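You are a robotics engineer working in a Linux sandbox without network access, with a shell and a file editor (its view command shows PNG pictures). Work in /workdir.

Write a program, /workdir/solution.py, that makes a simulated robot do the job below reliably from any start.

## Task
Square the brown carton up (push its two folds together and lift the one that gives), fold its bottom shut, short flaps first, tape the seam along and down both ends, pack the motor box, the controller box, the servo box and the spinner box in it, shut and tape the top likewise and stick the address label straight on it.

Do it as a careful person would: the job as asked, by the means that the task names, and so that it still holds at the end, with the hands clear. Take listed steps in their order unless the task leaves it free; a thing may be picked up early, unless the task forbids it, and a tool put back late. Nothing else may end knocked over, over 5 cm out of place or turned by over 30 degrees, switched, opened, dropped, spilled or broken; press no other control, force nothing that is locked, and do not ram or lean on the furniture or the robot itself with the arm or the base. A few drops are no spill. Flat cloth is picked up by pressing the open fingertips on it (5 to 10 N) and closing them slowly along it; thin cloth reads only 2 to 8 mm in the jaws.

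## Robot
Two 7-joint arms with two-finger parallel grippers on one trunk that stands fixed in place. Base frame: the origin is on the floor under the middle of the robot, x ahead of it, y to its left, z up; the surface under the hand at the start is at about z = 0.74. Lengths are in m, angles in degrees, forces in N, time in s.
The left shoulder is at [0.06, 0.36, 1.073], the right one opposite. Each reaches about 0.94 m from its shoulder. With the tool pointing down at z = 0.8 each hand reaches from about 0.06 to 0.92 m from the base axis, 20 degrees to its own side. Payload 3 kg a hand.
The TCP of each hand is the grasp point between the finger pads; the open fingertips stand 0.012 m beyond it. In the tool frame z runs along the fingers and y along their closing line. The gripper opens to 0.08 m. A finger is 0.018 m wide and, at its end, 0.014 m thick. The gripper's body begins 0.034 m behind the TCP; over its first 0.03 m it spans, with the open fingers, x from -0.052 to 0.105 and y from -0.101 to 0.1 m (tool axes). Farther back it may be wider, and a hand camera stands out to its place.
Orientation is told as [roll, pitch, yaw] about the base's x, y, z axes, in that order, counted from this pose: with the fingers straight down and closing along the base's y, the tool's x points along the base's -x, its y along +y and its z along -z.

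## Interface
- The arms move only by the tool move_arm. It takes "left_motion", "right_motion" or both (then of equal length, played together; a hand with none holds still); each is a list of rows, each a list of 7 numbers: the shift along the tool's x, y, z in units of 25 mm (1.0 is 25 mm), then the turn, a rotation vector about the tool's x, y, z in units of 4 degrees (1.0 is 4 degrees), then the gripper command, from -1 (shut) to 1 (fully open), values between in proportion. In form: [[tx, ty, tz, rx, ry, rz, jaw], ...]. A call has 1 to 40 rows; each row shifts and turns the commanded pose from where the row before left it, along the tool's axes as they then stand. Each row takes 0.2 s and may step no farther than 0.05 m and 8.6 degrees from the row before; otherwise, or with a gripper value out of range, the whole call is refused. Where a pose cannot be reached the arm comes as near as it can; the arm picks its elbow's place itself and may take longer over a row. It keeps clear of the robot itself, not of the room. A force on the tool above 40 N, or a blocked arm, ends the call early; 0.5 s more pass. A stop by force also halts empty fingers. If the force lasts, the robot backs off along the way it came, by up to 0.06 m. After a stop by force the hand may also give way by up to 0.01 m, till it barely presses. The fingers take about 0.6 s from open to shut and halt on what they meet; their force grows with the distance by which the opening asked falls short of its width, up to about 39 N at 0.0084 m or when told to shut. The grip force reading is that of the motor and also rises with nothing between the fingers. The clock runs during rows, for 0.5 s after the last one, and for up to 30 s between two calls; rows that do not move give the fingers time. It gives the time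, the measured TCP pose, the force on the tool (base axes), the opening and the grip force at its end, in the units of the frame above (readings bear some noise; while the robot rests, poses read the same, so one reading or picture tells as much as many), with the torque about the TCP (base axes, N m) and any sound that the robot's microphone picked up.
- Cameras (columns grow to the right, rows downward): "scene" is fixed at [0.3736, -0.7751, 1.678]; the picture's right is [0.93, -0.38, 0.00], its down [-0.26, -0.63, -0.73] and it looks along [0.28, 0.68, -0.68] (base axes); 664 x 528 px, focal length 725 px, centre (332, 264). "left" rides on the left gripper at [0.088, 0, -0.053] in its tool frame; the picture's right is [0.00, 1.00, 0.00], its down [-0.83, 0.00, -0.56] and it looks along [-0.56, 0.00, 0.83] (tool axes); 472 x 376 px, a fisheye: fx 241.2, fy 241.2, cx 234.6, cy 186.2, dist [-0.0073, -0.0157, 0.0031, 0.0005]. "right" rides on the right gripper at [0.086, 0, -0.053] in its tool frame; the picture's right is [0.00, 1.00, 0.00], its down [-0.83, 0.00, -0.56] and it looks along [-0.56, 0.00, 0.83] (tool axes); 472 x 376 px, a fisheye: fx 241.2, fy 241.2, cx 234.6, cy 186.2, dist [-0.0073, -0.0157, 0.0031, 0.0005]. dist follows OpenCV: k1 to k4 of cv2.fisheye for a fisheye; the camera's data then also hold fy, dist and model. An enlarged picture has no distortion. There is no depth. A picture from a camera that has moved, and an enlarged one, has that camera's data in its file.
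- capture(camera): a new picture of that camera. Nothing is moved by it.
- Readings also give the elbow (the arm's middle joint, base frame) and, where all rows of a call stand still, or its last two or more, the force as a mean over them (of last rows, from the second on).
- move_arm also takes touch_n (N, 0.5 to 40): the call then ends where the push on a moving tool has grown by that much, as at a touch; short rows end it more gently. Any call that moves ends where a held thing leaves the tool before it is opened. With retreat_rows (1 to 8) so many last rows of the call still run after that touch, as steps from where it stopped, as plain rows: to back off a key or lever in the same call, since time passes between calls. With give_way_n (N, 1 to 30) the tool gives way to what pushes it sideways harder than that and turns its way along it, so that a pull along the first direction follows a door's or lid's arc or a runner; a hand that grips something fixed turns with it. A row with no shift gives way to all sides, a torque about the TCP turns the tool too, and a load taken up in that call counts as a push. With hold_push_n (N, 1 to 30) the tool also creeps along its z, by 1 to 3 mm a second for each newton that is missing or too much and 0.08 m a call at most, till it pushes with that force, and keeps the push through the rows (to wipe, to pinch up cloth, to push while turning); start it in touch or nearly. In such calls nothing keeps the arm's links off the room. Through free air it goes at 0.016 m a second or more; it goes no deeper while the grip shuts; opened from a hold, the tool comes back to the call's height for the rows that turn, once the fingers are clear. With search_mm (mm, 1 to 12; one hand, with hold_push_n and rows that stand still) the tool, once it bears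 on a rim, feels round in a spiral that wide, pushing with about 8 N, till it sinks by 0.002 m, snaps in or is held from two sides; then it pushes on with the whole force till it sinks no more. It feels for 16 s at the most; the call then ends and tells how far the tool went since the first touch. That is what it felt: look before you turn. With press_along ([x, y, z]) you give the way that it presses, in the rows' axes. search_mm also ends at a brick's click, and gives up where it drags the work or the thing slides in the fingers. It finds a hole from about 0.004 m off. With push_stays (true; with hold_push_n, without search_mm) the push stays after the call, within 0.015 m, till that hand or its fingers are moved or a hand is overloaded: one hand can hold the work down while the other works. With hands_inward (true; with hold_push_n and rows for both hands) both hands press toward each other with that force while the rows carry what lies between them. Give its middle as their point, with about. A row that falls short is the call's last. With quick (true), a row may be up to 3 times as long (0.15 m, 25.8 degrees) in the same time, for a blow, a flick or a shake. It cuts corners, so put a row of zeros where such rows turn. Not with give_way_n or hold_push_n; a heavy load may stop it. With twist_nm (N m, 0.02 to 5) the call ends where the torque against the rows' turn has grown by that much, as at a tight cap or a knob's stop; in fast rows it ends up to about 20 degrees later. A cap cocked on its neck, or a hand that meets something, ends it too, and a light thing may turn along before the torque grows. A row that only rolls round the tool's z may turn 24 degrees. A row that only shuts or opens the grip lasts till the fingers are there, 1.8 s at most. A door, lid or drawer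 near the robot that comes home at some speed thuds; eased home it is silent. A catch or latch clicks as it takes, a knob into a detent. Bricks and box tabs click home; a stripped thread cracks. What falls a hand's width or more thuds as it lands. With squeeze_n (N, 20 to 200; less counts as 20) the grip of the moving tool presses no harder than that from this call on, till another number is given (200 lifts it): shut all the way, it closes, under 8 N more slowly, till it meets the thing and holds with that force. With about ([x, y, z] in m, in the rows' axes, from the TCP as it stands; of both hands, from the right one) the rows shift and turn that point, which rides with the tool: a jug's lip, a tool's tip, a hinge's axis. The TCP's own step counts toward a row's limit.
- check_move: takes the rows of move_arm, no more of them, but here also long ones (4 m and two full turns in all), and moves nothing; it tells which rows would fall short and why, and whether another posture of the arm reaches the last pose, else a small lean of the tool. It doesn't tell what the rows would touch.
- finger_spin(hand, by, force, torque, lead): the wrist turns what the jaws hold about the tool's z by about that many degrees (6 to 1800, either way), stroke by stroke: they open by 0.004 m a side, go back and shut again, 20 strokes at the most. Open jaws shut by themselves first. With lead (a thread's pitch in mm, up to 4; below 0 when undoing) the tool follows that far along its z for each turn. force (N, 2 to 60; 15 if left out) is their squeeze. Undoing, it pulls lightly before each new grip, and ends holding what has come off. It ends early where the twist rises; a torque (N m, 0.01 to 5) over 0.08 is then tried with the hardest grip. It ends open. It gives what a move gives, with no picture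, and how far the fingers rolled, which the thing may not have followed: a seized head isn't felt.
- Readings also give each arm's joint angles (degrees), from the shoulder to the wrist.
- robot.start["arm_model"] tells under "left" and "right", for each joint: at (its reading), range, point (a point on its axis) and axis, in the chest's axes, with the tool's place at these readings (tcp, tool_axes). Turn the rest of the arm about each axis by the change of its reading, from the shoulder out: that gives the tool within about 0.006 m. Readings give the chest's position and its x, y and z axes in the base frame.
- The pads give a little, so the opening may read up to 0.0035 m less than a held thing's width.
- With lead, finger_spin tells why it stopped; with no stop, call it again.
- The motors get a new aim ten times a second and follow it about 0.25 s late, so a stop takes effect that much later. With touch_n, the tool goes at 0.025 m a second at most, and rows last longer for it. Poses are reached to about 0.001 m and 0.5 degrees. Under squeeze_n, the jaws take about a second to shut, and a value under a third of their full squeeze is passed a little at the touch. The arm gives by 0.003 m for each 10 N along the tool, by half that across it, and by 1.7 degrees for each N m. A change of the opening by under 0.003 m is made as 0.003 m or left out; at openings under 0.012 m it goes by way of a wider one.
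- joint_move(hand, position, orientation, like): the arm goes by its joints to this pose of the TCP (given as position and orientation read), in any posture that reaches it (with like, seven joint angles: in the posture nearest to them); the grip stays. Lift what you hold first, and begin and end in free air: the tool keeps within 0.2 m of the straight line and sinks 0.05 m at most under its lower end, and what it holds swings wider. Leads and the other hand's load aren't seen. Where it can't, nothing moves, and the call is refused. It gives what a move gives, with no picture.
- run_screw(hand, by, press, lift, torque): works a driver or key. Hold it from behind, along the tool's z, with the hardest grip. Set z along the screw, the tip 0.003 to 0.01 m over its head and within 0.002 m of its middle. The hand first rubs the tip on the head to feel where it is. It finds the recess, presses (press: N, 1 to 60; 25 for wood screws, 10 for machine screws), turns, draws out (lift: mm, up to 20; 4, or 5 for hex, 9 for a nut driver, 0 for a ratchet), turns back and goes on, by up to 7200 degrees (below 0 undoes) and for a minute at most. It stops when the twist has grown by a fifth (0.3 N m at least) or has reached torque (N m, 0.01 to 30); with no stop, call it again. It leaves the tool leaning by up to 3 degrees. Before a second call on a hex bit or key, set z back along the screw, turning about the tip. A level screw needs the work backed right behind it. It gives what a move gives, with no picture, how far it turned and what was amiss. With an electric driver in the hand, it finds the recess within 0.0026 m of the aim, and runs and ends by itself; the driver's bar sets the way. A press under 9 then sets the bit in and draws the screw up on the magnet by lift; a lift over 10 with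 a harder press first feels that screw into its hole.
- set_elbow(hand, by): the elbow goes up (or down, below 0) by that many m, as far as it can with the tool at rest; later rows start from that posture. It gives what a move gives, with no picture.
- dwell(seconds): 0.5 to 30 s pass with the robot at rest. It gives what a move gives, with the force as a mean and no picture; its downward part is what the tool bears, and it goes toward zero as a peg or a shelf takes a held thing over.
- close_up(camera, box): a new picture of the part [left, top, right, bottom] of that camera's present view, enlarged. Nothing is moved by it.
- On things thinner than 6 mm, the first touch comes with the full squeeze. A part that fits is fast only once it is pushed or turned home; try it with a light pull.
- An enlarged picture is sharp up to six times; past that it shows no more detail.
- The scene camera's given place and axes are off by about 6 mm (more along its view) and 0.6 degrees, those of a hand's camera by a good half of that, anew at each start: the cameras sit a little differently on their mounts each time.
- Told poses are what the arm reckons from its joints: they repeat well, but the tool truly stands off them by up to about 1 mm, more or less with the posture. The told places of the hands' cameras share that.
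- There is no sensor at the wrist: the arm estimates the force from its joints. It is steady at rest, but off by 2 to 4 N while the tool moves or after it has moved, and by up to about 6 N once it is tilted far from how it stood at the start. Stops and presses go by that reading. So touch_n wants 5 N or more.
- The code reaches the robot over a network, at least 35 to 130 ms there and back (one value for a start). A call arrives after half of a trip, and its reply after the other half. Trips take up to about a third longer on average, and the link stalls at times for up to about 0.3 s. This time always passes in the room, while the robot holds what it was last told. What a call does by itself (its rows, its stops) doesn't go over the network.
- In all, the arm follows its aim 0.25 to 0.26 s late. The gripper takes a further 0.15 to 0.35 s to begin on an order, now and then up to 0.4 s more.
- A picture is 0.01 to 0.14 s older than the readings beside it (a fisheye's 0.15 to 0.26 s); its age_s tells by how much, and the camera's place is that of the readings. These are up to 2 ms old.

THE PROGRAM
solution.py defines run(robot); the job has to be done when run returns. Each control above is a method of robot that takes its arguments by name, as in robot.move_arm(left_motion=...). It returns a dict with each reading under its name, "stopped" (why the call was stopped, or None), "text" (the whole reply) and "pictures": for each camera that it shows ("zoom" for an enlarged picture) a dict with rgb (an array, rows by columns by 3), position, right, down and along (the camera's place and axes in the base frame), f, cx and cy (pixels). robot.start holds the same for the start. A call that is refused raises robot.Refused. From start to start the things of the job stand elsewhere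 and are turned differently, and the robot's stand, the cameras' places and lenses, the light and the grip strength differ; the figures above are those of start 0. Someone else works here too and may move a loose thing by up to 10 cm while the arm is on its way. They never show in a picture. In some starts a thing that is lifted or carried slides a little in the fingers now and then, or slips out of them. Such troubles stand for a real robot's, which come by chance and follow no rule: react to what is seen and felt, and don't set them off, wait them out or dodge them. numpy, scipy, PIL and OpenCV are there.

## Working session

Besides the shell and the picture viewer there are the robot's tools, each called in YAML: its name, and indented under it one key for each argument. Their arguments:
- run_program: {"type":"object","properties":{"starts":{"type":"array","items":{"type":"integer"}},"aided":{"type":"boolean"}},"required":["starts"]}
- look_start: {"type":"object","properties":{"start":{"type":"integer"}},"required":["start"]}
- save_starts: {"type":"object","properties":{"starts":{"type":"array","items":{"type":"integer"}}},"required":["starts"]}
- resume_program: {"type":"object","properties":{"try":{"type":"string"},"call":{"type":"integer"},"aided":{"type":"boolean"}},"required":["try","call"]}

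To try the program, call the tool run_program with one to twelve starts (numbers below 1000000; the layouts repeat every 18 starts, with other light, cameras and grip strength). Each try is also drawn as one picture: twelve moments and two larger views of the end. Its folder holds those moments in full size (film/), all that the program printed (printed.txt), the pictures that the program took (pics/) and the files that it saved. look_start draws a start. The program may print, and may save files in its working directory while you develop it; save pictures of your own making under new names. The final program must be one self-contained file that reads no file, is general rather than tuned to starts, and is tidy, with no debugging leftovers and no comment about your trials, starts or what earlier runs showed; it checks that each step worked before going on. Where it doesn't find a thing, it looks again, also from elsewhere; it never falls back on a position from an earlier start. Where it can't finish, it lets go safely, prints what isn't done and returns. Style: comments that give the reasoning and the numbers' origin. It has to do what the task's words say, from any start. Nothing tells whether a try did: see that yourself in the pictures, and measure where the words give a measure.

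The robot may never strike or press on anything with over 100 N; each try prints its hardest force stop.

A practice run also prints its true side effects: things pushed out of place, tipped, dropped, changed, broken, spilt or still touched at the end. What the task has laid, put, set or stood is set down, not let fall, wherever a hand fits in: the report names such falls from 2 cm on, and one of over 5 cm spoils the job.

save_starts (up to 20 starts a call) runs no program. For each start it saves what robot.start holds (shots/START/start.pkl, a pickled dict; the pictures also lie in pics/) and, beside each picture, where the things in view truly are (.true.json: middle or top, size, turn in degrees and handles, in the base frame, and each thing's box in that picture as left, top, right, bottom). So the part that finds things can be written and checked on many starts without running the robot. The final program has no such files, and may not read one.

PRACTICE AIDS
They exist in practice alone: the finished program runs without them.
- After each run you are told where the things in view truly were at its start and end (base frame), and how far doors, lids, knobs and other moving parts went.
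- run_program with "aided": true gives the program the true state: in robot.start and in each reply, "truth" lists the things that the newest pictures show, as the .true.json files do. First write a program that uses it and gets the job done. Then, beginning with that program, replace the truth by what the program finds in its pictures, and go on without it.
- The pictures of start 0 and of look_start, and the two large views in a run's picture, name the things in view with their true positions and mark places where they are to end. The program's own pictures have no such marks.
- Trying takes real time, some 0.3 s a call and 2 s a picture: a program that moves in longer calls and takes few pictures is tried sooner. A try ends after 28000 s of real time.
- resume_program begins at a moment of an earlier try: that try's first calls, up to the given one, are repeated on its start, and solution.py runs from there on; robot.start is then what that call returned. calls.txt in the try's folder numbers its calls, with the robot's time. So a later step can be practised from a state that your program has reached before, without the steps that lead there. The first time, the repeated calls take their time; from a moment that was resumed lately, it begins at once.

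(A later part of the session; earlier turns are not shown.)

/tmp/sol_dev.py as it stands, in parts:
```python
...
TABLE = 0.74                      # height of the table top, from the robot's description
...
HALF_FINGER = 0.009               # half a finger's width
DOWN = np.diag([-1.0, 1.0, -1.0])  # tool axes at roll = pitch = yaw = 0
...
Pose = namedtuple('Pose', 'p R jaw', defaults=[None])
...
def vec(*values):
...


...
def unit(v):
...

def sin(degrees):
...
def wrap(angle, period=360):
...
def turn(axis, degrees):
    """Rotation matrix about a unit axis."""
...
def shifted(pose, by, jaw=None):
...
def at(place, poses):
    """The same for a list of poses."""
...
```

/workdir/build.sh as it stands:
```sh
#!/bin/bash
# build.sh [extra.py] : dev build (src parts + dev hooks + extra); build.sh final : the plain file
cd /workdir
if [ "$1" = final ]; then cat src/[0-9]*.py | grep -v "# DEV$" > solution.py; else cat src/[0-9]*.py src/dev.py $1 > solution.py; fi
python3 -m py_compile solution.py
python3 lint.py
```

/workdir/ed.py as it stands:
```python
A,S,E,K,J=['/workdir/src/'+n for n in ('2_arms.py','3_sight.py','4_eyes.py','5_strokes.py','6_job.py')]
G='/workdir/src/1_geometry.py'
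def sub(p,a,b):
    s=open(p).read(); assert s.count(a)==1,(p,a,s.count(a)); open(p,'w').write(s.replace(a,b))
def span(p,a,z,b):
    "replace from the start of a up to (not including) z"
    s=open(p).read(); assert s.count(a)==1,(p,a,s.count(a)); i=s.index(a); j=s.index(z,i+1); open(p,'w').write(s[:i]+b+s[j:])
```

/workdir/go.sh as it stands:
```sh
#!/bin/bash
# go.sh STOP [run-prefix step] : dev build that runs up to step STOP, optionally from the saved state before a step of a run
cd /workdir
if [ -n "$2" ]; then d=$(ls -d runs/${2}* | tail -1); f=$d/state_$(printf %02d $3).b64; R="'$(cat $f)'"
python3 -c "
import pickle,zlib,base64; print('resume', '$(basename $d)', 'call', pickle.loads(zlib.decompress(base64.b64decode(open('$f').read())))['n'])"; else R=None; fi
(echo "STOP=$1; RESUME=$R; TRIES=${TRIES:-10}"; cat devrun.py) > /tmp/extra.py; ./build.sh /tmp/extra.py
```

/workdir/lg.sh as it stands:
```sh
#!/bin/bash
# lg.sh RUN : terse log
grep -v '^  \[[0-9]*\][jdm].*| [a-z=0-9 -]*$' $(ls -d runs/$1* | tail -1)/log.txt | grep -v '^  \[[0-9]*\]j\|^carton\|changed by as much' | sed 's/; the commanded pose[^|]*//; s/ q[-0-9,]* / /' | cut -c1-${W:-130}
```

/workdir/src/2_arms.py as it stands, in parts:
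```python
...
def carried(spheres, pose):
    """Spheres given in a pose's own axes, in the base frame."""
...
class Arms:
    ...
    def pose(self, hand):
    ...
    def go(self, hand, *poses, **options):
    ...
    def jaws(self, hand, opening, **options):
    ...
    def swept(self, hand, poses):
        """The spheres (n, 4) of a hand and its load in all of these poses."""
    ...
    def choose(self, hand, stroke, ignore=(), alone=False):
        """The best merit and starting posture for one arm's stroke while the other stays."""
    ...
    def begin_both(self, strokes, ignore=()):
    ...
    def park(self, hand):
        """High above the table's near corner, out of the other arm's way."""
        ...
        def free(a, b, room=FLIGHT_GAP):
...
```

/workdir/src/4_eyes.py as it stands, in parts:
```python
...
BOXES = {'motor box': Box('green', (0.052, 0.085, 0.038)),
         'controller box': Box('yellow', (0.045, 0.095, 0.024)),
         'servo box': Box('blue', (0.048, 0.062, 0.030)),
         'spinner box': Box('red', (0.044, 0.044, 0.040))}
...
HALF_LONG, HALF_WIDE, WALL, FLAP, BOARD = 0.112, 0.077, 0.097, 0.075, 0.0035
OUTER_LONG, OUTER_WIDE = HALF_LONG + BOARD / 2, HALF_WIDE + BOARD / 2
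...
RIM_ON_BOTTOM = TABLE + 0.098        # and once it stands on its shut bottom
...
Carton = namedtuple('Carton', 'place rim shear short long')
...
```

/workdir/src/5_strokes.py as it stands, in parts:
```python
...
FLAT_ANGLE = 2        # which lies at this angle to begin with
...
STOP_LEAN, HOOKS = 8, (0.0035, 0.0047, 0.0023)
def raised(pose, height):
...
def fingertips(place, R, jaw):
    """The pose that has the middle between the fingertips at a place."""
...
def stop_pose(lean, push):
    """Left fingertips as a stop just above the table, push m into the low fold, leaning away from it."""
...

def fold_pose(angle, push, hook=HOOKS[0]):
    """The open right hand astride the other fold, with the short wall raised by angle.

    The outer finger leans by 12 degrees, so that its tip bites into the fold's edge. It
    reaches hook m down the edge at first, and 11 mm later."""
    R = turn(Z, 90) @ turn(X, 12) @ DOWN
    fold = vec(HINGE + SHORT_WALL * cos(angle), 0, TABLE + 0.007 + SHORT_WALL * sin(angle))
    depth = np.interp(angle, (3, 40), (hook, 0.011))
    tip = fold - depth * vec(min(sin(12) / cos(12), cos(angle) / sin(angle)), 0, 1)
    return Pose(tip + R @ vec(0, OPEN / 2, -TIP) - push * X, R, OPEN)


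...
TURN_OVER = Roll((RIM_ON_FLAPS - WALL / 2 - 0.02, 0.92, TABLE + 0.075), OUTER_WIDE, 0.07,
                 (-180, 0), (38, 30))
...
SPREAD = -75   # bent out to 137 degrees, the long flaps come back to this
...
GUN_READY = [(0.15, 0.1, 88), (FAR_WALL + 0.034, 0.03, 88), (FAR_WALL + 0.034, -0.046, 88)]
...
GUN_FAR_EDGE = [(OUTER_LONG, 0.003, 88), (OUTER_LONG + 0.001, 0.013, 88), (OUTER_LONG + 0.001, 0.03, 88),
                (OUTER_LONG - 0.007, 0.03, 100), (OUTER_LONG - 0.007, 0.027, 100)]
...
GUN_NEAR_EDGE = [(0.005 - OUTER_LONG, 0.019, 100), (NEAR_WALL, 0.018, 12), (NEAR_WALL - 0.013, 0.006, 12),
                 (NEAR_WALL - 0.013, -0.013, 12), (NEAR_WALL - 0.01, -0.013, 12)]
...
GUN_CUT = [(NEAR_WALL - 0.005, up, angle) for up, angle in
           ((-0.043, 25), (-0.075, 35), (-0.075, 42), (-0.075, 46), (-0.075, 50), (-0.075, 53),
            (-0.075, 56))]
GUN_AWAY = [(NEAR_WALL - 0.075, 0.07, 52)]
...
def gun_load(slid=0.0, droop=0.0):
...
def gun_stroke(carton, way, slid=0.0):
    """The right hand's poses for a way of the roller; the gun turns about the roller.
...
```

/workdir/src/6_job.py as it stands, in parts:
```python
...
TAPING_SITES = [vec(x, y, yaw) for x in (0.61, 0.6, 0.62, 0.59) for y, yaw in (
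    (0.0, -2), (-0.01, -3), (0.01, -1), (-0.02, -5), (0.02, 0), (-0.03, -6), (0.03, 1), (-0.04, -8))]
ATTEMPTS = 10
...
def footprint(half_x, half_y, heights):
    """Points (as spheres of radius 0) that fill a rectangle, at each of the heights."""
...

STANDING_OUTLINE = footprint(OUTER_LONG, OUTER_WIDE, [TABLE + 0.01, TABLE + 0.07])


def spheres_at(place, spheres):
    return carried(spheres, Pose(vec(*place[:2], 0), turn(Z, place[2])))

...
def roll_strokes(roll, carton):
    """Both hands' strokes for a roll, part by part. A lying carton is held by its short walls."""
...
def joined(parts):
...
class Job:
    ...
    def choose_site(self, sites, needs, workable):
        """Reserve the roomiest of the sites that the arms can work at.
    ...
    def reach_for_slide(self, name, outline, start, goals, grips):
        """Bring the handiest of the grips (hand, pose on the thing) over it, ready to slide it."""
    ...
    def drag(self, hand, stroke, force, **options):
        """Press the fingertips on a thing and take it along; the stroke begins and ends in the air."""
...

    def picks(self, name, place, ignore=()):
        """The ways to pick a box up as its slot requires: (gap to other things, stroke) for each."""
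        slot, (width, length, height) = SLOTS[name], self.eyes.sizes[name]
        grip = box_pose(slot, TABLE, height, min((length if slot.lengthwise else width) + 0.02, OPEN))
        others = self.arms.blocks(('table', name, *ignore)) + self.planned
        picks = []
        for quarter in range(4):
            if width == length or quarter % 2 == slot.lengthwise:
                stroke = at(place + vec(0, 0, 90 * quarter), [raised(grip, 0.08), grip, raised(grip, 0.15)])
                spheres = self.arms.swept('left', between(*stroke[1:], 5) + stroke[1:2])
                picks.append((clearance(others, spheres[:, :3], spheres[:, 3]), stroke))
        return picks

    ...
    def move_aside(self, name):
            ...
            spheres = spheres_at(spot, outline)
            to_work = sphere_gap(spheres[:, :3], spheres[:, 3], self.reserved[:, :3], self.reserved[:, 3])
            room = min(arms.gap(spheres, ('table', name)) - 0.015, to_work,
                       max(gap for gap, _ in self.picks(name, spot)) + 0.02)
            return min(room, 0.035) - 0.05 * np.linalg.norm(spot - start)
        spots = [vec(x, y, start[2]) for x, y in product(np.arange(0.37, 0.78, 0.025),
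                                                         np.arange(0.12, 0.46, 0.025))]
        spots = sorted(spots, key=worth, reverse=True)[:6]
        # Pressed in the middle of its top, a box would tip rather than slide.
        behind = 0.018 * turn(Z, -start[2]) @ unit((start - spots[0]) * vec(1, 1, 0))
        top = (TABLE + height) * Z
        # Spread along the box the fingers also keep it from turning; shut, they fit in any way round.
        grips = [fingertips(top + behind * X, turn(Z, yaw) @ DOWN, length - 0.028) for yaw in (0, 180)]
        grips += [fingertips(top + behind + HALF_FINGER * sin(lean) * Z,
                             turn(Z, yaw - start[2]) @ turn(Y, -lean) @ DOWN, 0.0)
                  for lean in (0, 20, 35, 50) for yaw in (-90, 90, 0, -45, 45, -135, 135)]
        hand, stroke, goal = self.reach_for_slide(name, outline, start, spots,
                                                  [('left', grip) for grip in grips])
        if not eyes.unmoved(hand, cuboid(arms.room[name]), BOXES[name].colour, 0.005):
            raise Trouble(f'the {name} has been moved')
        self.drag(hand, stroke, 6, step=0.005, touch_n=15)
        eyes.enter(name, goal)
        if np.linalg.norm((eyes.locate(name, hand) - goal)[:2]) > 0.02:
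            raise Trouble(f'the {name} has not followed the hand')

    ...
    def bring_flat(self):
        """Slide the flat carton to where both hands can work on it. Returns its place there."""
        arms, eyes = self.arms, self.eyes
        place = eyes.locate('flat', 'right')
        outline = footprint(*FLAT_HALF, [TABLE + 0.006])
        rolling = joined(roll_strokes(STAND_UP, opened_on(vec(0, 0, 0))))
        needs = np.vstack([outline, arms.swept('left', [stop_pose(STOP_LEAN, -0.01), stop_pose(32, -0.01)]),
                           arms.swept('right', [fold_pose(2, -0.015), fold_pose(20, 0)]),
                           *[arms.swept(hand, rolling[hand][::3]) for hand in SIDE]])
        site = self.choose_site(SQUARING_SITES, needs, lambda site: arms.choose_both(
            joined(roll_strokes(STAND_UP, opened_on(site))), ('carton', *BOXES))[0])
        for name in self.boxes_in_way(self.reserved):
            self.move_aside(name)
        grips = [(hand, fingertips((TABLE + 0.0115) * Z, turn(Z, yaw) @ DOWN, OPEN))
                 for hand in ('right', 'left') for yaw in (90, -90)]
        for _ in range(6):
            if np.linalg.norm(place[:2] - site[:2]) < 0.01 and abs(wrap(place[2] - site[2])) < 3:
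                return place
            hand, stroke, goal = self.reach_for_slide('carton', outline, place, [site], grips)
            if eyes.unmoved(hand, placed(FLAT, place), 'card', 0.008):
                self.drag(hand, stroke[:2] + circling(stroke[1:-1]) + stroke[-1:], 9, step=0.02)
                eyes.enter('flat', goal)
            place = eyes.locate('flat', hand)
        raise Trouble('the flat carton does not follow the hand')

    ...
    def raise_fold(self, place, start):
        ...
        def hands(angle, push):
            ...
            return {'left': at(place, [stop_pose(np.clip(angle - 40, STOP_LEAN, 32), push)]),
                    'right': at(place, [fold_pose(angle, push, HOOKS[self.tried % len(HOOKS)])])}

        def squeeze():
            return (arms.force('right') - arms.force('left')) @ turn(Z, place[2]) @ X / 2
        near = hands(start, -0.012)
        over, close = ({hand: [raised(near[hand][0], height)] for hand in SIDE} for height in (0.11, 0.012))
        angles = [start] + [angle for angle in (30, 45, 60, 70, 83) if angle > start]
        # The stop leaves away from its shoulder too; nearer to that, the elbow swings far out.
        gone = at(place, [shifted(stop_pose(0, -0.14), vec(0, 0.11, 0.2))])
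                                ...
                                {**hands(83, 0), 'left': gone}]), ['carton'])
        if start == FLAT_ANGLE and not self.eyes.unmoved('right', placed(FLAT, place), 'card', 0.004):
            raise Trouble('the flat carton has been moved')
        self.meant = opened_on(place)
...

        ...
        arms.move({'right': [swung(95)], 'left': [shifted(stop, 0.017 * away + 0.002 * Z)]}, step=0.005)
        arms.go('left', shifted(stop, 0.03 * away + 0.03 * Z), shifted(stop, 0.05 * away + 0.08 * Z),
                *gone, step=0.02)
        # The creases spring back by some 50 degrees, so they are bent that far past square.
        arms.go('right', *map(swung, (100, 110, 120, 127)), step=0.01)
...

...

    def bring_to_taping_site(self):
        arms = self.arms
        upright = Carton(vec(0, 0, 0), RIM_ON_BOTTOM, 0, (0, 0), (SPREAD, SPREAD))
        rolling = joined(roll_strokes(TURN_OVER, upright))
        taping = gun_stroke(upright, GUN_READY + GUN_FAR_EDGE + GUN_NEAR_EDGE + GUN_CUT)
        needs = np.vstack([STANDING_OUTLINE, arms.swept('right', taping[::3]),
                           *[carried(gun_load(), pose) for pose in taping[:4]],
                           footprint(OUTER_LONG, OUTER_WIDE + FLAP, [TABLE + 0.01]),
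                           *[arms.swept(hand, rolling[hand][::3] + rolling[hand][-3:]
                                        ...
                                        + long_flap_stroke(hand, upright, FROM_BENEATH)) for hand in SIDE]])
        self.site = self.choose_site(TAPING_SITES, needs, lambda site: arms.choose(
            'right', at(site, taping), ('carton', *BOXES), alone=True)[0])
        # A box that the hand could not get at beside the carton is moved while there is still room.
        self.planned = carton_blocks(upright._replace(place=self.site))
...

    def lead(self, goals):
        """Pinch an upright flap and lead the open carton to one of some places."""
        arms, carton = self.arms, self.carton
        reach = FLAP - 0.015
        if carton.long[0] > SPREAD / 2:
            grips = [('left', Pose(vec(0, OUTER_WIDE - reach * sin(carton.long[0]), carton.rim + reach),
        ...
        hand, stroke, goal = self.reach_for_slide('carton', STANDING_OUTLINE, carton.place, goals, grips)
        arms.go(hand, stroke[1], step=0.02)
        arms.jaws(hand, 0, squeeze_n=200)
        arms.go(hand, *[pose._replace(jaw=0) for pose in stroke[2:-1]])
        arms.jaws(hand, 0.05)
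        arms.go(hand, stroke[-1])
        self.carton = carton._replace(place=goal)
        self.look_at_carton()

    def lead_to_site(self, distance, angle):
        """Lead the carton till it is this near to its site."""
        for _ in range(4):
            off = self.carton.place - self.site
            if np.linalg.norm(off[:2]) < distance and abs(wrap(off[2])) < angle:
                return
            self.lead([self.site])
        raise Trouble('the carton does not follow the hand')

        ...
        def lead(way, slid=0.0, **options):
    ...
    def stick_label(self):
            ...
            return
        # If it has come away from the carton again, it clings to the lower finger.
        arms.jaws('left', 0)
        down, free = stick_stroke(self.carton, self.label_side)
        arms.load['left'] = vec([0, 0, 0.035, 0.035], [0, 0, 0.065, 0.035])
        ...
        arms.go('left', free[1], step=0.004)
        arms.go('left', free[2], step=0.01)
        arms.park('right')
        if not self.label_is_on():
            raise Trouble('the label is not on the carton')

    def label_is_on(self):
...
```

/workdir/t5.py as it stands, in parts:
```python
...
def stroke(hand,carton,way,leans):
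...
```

```bash
cd /workdir && grep -n "^BOXES" -A5 src/*.py | cut -c1-150; for s in 65 66 67; do echo "## $s"; W=170 ./lg.sh 108_start$s | awk '/^== 4 /{p=1} /^== 5 /{p=0} p' | grep -v "^  \[[0-9]*\]d  | *$" | head -24; done
```

```text
src/4_eyes.py:4:BOXES = {'motor box': Box('green', (0.052, 0.085, 0.038)),
src/4_eyes.py-5-         'controller box': Box('yellow', (0.045, 0.095, 0.024)),
src/4_eyes.py-6-         'servo box': Box('blue', (0.048, 0.062, 0.030)),
src/4_eyes.py-7-         'spinner box': Box('red', (0.044, 0.044, 0.040))}
src/4_eyes.py-8-
src/4_eyes.py-9-# The carton: half its length and width between the middles of the walls, and its flaps.
## 65
== 4 turn it to the gun (after call 190, t=278.5, real 182)
spot motor box 0.99 [  0.531   0.237 294.536] err 1.2,0.6,-0.5
[205]m L 545,240,790 F-0,0,1 w57 STOP stopped in row 5 (left hand): the force on the tool passed its limit at 40 N (the readings are from after the stop)|  motor(538,238,
Trouble: stopped in row 5 (left hand): the force on the tool passed its limit at 40 N (the readings are from after the stop)
spot motor box 0.99 [  0.54    0.239 294.816] err 1.9,1.0,-0.2
[229]m L 554,252,790 F-0,1,3 w57 STOP stopped in row 6 (left hand): the force on the tool passed its limit at 40 N (the readings are from after the stop)|  motor(545,245,
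Trouble: stopped in row 6 (left hand): the force on the tool passed its limit at 40 N (the readings are from after the stop)
spot motor box 0.99 [  0.547   0.246 295.177] err 2.1,1.3,0.2
  [253]m L 570,269,790 F-1,-4,8 w56  |  motor(563,263,759,y115,t0)
spot motor box 0.99 [  0.564   0.264 295.273] err 1.5,0.3,0.3
  [263]m L 525,-68,972 F-0,1,0 w3  | C=371,-66,864,y-90,t90
  [264]m L 613,78,972 F-1,-1,-0 w3  | lw=87 C=601,-76,864,y-2,t90
## 66
== 4 turn it to the gun (after call 170, t=237.8, real 158)
spot motor box 0.99 [ 0.577  0.209 46.013] err -1.4,0.8,0.0
Trouble: what the hand slides has jammed.
spot motor box 0.99 [ 0.558  0.233 46.039] err -1.4,0.8,0.0
Trouble: what the hand slides has jammed.
  [223]m L 532,-73,972 F-0,0,0 w3  | lw=88 rb=100 C=381,-48,864,y-98,t90
  [224]m L 608,48,972 F-1,-0,1 w3  | kt=0 lw=87 C=587,-105,864,y-6,t90
## 67
== 4 turn it to the gun (after call 231, t=333.6, real 224)
spot motor box 0.99 [  0.719   0.166 282.427] err 1.2,1.6,-0.6
Trouble: what the hand slides has jammed.
spot motor box 0.99 [  0.717   0.167 102.5  ] err 1.0,1.6,-0.5
Trouble: what the hand slides has jammed.
spot motor box 0.99 [  0.71    0.171 102.469] err 1.0,1.5,-0.5
  [298]m L 632,297,790 F-1,1,7 w57  |  motor(644,282,759,y-77,t0)
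[299]m L 628,309,790 F0,1,2 w57 STOP stopped in row 5 (left hand): the force on the tool passed its limit at 40 N (the readings are from after the stop)|  motor(641,291,7
Trouble: stopped in row 5 (left hand): the force on the tool passed its limit at 40 N (the readings are from after the stop)
spot motor box 0.00  
spot motor box 0.86 [  0.649   0.292 102.47 ] err 7.0,1.0,0.5
spot motor box 0.97 [  0.644   0.293 281.938] err 2.1,2.4,-0.1
  [343]m L 651,327,790 F1,-3,6 w57  |  motor(644,338,759,y-78,t0)
spot motor box 0.99 [  0.645   0.34  102.248] err 1.0,2.2,0.2
spot servo box 0.97 [  0.525   0.133 159.09 ] err 1.4,1.5,0.1
  [363]m L 438,163,784 F3,-1,8 w0  |  servo(421,168,755,y-20,t0)
spot servo box 0.97 [  0.423   0.169 160.175] err 2.0,1.4,0.2
  [374]m L 513,-44,972 F1,0,1 w3  | C=360,-59,864,y-85,t90
  [375]m L 618,48,972 F-1,-0,1 w3  | lw=87 C=595,-103,864,y-6,t90
  [376]m L 618,49,972 F0,0,0 w50  | C=597,-103,864,y-6,t90
```

```bash
cd /workdir && cat > e1.py <<'E'
from ed import *
# label
sub(J,"""        arms.go('left', free[2], step=0.01)
        arms.park('right')
""","""        arms.go('left', free[2], step=0.01)
        # If it has come away again, it clings to the lower finger; open jaws would let it turn there.
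        arms.jaws('left', 0)
        arms.park('right')
""")
sub(J,"""        # If it has come away from the carton again, it clings to the lower finger.
        arms.jaws('left', 0)
""","""        arms.jaws('left', 0)
""")
# stop's retreat
sub(K,"""def fold_pose(angle, push, hook=HOOKS[0]):""","""# The stop leaves along the rising wall: straight back, near its shoulder, the elbow would swing far out.
STOP_LEAVES = [shifted(stop_pose(32, -0.023), vec(0, 0.04, 0.03)), shifted(stop_pose(32, -0.043), vec(0, 0.1, 0.08)),
               shifted(stop_pose(0, -0.14), vec(0, 0.15, 0.2))]


def fold_pose(angle, push, hook=HOOKS[0]):""")
span(J,"        # The stop leaves away from its shoulder too;","        if start == FLAT_ANGLE and not","""        leaving = at(place, STOP_LEAVES)
        arms.begin_both(joined([over, near, *[hands(angle, 0) for angle in angles],
                                *[{**hands(83, 0), 'left': [pose]} for pose in leaving]]), ['carton'])
""")
span(J,"        arms.go('left', shifted(stop, 0.03 * away + 0.03 * Z)","        # The creases spring back","""        arms.go('left', *leaving, step=0.02)
""")
sub(J,"""arms.swept('left', [stop_pose(STOP_LEAN, -0.01), stop_pose(32, -0.01)]),""",
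"""arms.swept('left', [stop_pose(STOP_LEAN, -0.01), stop_pose(32, -0.01)]),
                           arms.swept('left', STOP_LEAVES),""")
# sites
sub(J,"(-0.02, -5), (0.02, 0), (-0.03, -6), (0.03, 1), (-0.04, -8))]","(-0.02, -4), (0.02, 0), (-0.03, -5), (0.03, 1), (-0.04, -6))]")
sub(J,"""        self.site = self.choose_site(TAPING_SITES, needs, lambda site: arms.choose(
            'right', at(site, taping), ('carton', *BOXES), alone=True)[0])
""","""        self.site = self.choose_site(TAPING_SITES, needs, self.taping_merit)
""")
sub(J,"""        upright = Carton(vec(0, 0, 0), RIM_ON_BOTTOM, 0, (0, 0), (SPREAD, SPREAD))
        rolling = joined(roll_strokes(TURN_OVER, upright))
        taping = gun_stroke(upright, GUN_READY + GUN_FAR_EDGE + GUN_NEAR_EDGE + GUN_CUT)
        needs = np.vstack([STANDING_OUTLINE, arms.swept('right', taping[::3]),
                           *[carried(gun_load(), pose) for pose in taping[:4]],
""","""        rolling = joined(roll_strokes(TURN_OVER, UPRIGHT))
        needs = np.vstack([STANDING_OUTLINE, arms.swept('right', TAPING[::3]),
                           *[carried(gun_load(), pose) for pose in TAPING[:4]],
""")
s=open(J).read(); i=s.index("    def bring_to_taping_site"); j=s.index("    def lead(self, goals)")
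s=s[:i]+"""    def taping_merit(self, place):
        return self.arms.choose('right', at(place, TAPING), ('carton', *BOXES), alone=True)[0]

"""+s[i:j].replace("upright","UPRIGHT")+s[j:]
open(J,'w').write(s)
sub(J,"""STANDING_OUTLINE = footprint(OUTER_LONG, OUTER_WIDE, [TABLE + 0.01, TABLE + 0.07])
""","""STANDING_OUTLINE = footprint(OUTER_LONG, OUTER_WIDE, [TABLE + 0.01, TABLE + 0.07])
# The carton at the origin as it stands to be packed, and the gun's way over it.
UPRIGHT = Carton(vec(0, 0, 0), RIM_ON_BOTTOM, 0, (0, 0), (SPREAD, SPREAD))
TAPING = gun_stroke(UPRIGHT, GUN_READY + GUN_FAR_EDGE + GUN_NEAR_EDGE + GUN_CUT + GUN_AWAY)
""")
sub(J,'''        """Lead the carton till it is this near to its site."""
        for _ in range(4):
            off = self.carton.place - self.site
            if np.linalg.norm(off[:2]) < distance and abs(wrap(off[2])) < angle:
                return
''','''        """Lead the carton till it is this near to its site, and the gun's arm can work there."""
        for _ in range(4):
            off = self.carton.place - self.site
            # A degree costs 0.08 of merit at worst, and folding the flaps turns it by less than that.
            if (np.linalg.norm(off[:2]) < distance and abs(wrap(off[2])) < angle
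                    and self.taping_merit(self.carton.place) > 0.12):
                return
''')
# tow
sub(J,"""        arms.go(hand, stroke[1], step=0.02)
        arms.jaws(hand, 0, squeeze_n=200)
        arms.go(hand, *[pose._replace(jaw=0) for pose in stroke[2:-1]])
        arms.jaws(hand, 0.05)
        arms.go(hand, stroke[-1])
""","""        self.tow(hand, stroke, 200)
""")
sub(J,"""        arms, carton = self.arms, self.carton
        reach = FLAP - 0.015
""","""        carton, reach = self.carton, FLAP - 0.015
""")
sub(J,"""    def picks(self, name""",'''    def tow(self, hand, stroke, squeeze, step=0.04, lift=0.0):
        """The same with the thing between the jaws."""
        arms = self.arms
        arms.go(hand, stroke[1], step=step / 2)
        arms.jaws(hand, 0, squeeze_n=squeeze)
        arms.go(hand, *[raised(pose, lift)._replace(jaw=0) for pose in stroke[1:-1]],
                stroke[-2]._replace(jaw=0), step=step)
        arms.jaws(hand, stroke[1].jaw)
        arms.go(hand, stroke[-1])

    def picks(self, name''')
span(J,"        # Pressed in the middle of its top, a box would tip","        hand, stroke, goal = self.reach_for_slide(name, outline, start, spots,","""        top = (TABLE + height) * Z
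        # It is best taken by its sides. Where the fingers have no room for that, they press on its top.
        grips = [Pose(top - 0.006 * Z, turn(Z, yaw) @ DOWN, width + 0.022) for yaw in (90, -90)]
        # Pressed in the middle, it would tip rather than slide.
        behind = 0.018 * turn(Z, -start[2]) @ unit((start - spots[0]) * vec(1, 1, 0))
        # Spread along the box the fingers also keep it from turning; shut, they fit in any way round.
        grips += [fingertips(top + behind * X, turn(Z, yaw) @ DOWN, length - 0.028) for yaw in (0, 180)]
        grips += [fingertips(top + behind + HALF_FINGER * sin(lean) * Z,
                             turn(Z, yaw - start[2]) @ turn(Y, -lean) @ DOWN, 0.0)
                  for lean in (0, 20, 35, 50) for yaw in (-90, 90, 0, -45, 45, -135, 135)]
""")
sub(J,"""        self.drag(hand, stroke, 6, step=0.005, touch_n=15)
""","""        if stroke[1].p[2] < top[2]:
            self.tow(hand, stroke, 25, step=0.016, lift=0.003)
        else:
            self.drag(hand, stroke, 6, step=0.004, touch_n=15)
""")
E
python3 e1.py && ./go.sh 20 && grep -n "STOP_LEAVES" src/*.py | cut -c1-160; sed -n '/^class\|^def carton_blocks/p' src/4_eyes.py | head -3; cat lint.py | head -30
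```

```text
LINT undefined [] unused [] [] long ['STOP_LEAVES = [shifted(stop_pose(32, -0.']
src/5_strokes.py:36:STOP_LEAVES = [shifted(stop_pose(32, -0.023), vec(0, 0.04, 0.03)), shifted(stop_pose(32, -0.043), vec(0, 0.1, 0.08)),
src/6_job.py:299:                           arms.swept('left', STOP_LEAVES),
src/6_job.py:346:        leaving = at(place, STOP_LEAVES)
def carton_blocks(carton):
class Eyes:
import dis,builtins,types,re,sys,glob
src=''.join(open(f).read() for f in sorted(glob.glob('/workdir/src/[0-9]*.py')))
code=compile(src,'s','exec'); g={}; exec(code,g); used=set(); attrs=set()
def walk(c):
    for i in dis.get_instructions(c):
        if i.opname in('LOAD_GLOBAL','LOAD_NAME'): used.add(i.argval)
    for k in c.co_consts:
        if isinstance(k,types.CodeType): walk(k)
walk(code)
bad=[n for n in used if n not in g and not hasattr(builtins,n)]
unused=[n for n in g if n not in used and not n.startswith('__') and n!='run']
meth=set(re.findall(r'    def (\w+)',src)); stored=set(re.findall(r'self\.(\w+)',src))
for owner,cls in (('arms','Arms'),('eyes','Eyes')):
    body=src[src.index('class '+cls):]; body=body[:re.search(r'\n(?=[^\s#])',body[10:]).start()+10]
    for a in set(re.findall(owner+r'\.(\w+)',src)):
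        if not hasattr(g[cls],a) and not re.search(r'self\.'+a+r'\b',body): bad.append(owner+'.'+a)
dead=[m for m in meth if len(re.findall(r'\b'+m+r'\b',src))<2 and not m.startswith('__')]
long=[l[:40] for l in src.split('\n') if len(l)>110 and not l.endswith('# DEV')]
if bad or unused or dead or long: print('LINT undefined',bad,'unused',unused,dead,'long',long)
sys.exit(bool(bad))
```

```bash
cd /workdir && python3 - <<'E'
from ed import *
sub(K,"""STOP_LEAVES = [shifted(stop_pose(32, -0.023), vec(0, 0.04, 0.03)), shifted(stop_pose(32, -0.043), vec(0, 0.1, 0.08)),
               shifted(stop_pose(0, -0.14), vec(0, 0.15, 0.2))]""","""STOP_LEAVES = [shifted(stop_pose(lean, -back), vec(0, along, up)) for lean, back, along, up in (
    (32, 0.023, 0.04, 0.03), (32, 0.043, 0.1, 0.08), (0, 0.14, 0.15, 0.2))]""")
E
./go.sh 20
```

```text
(no output)
```

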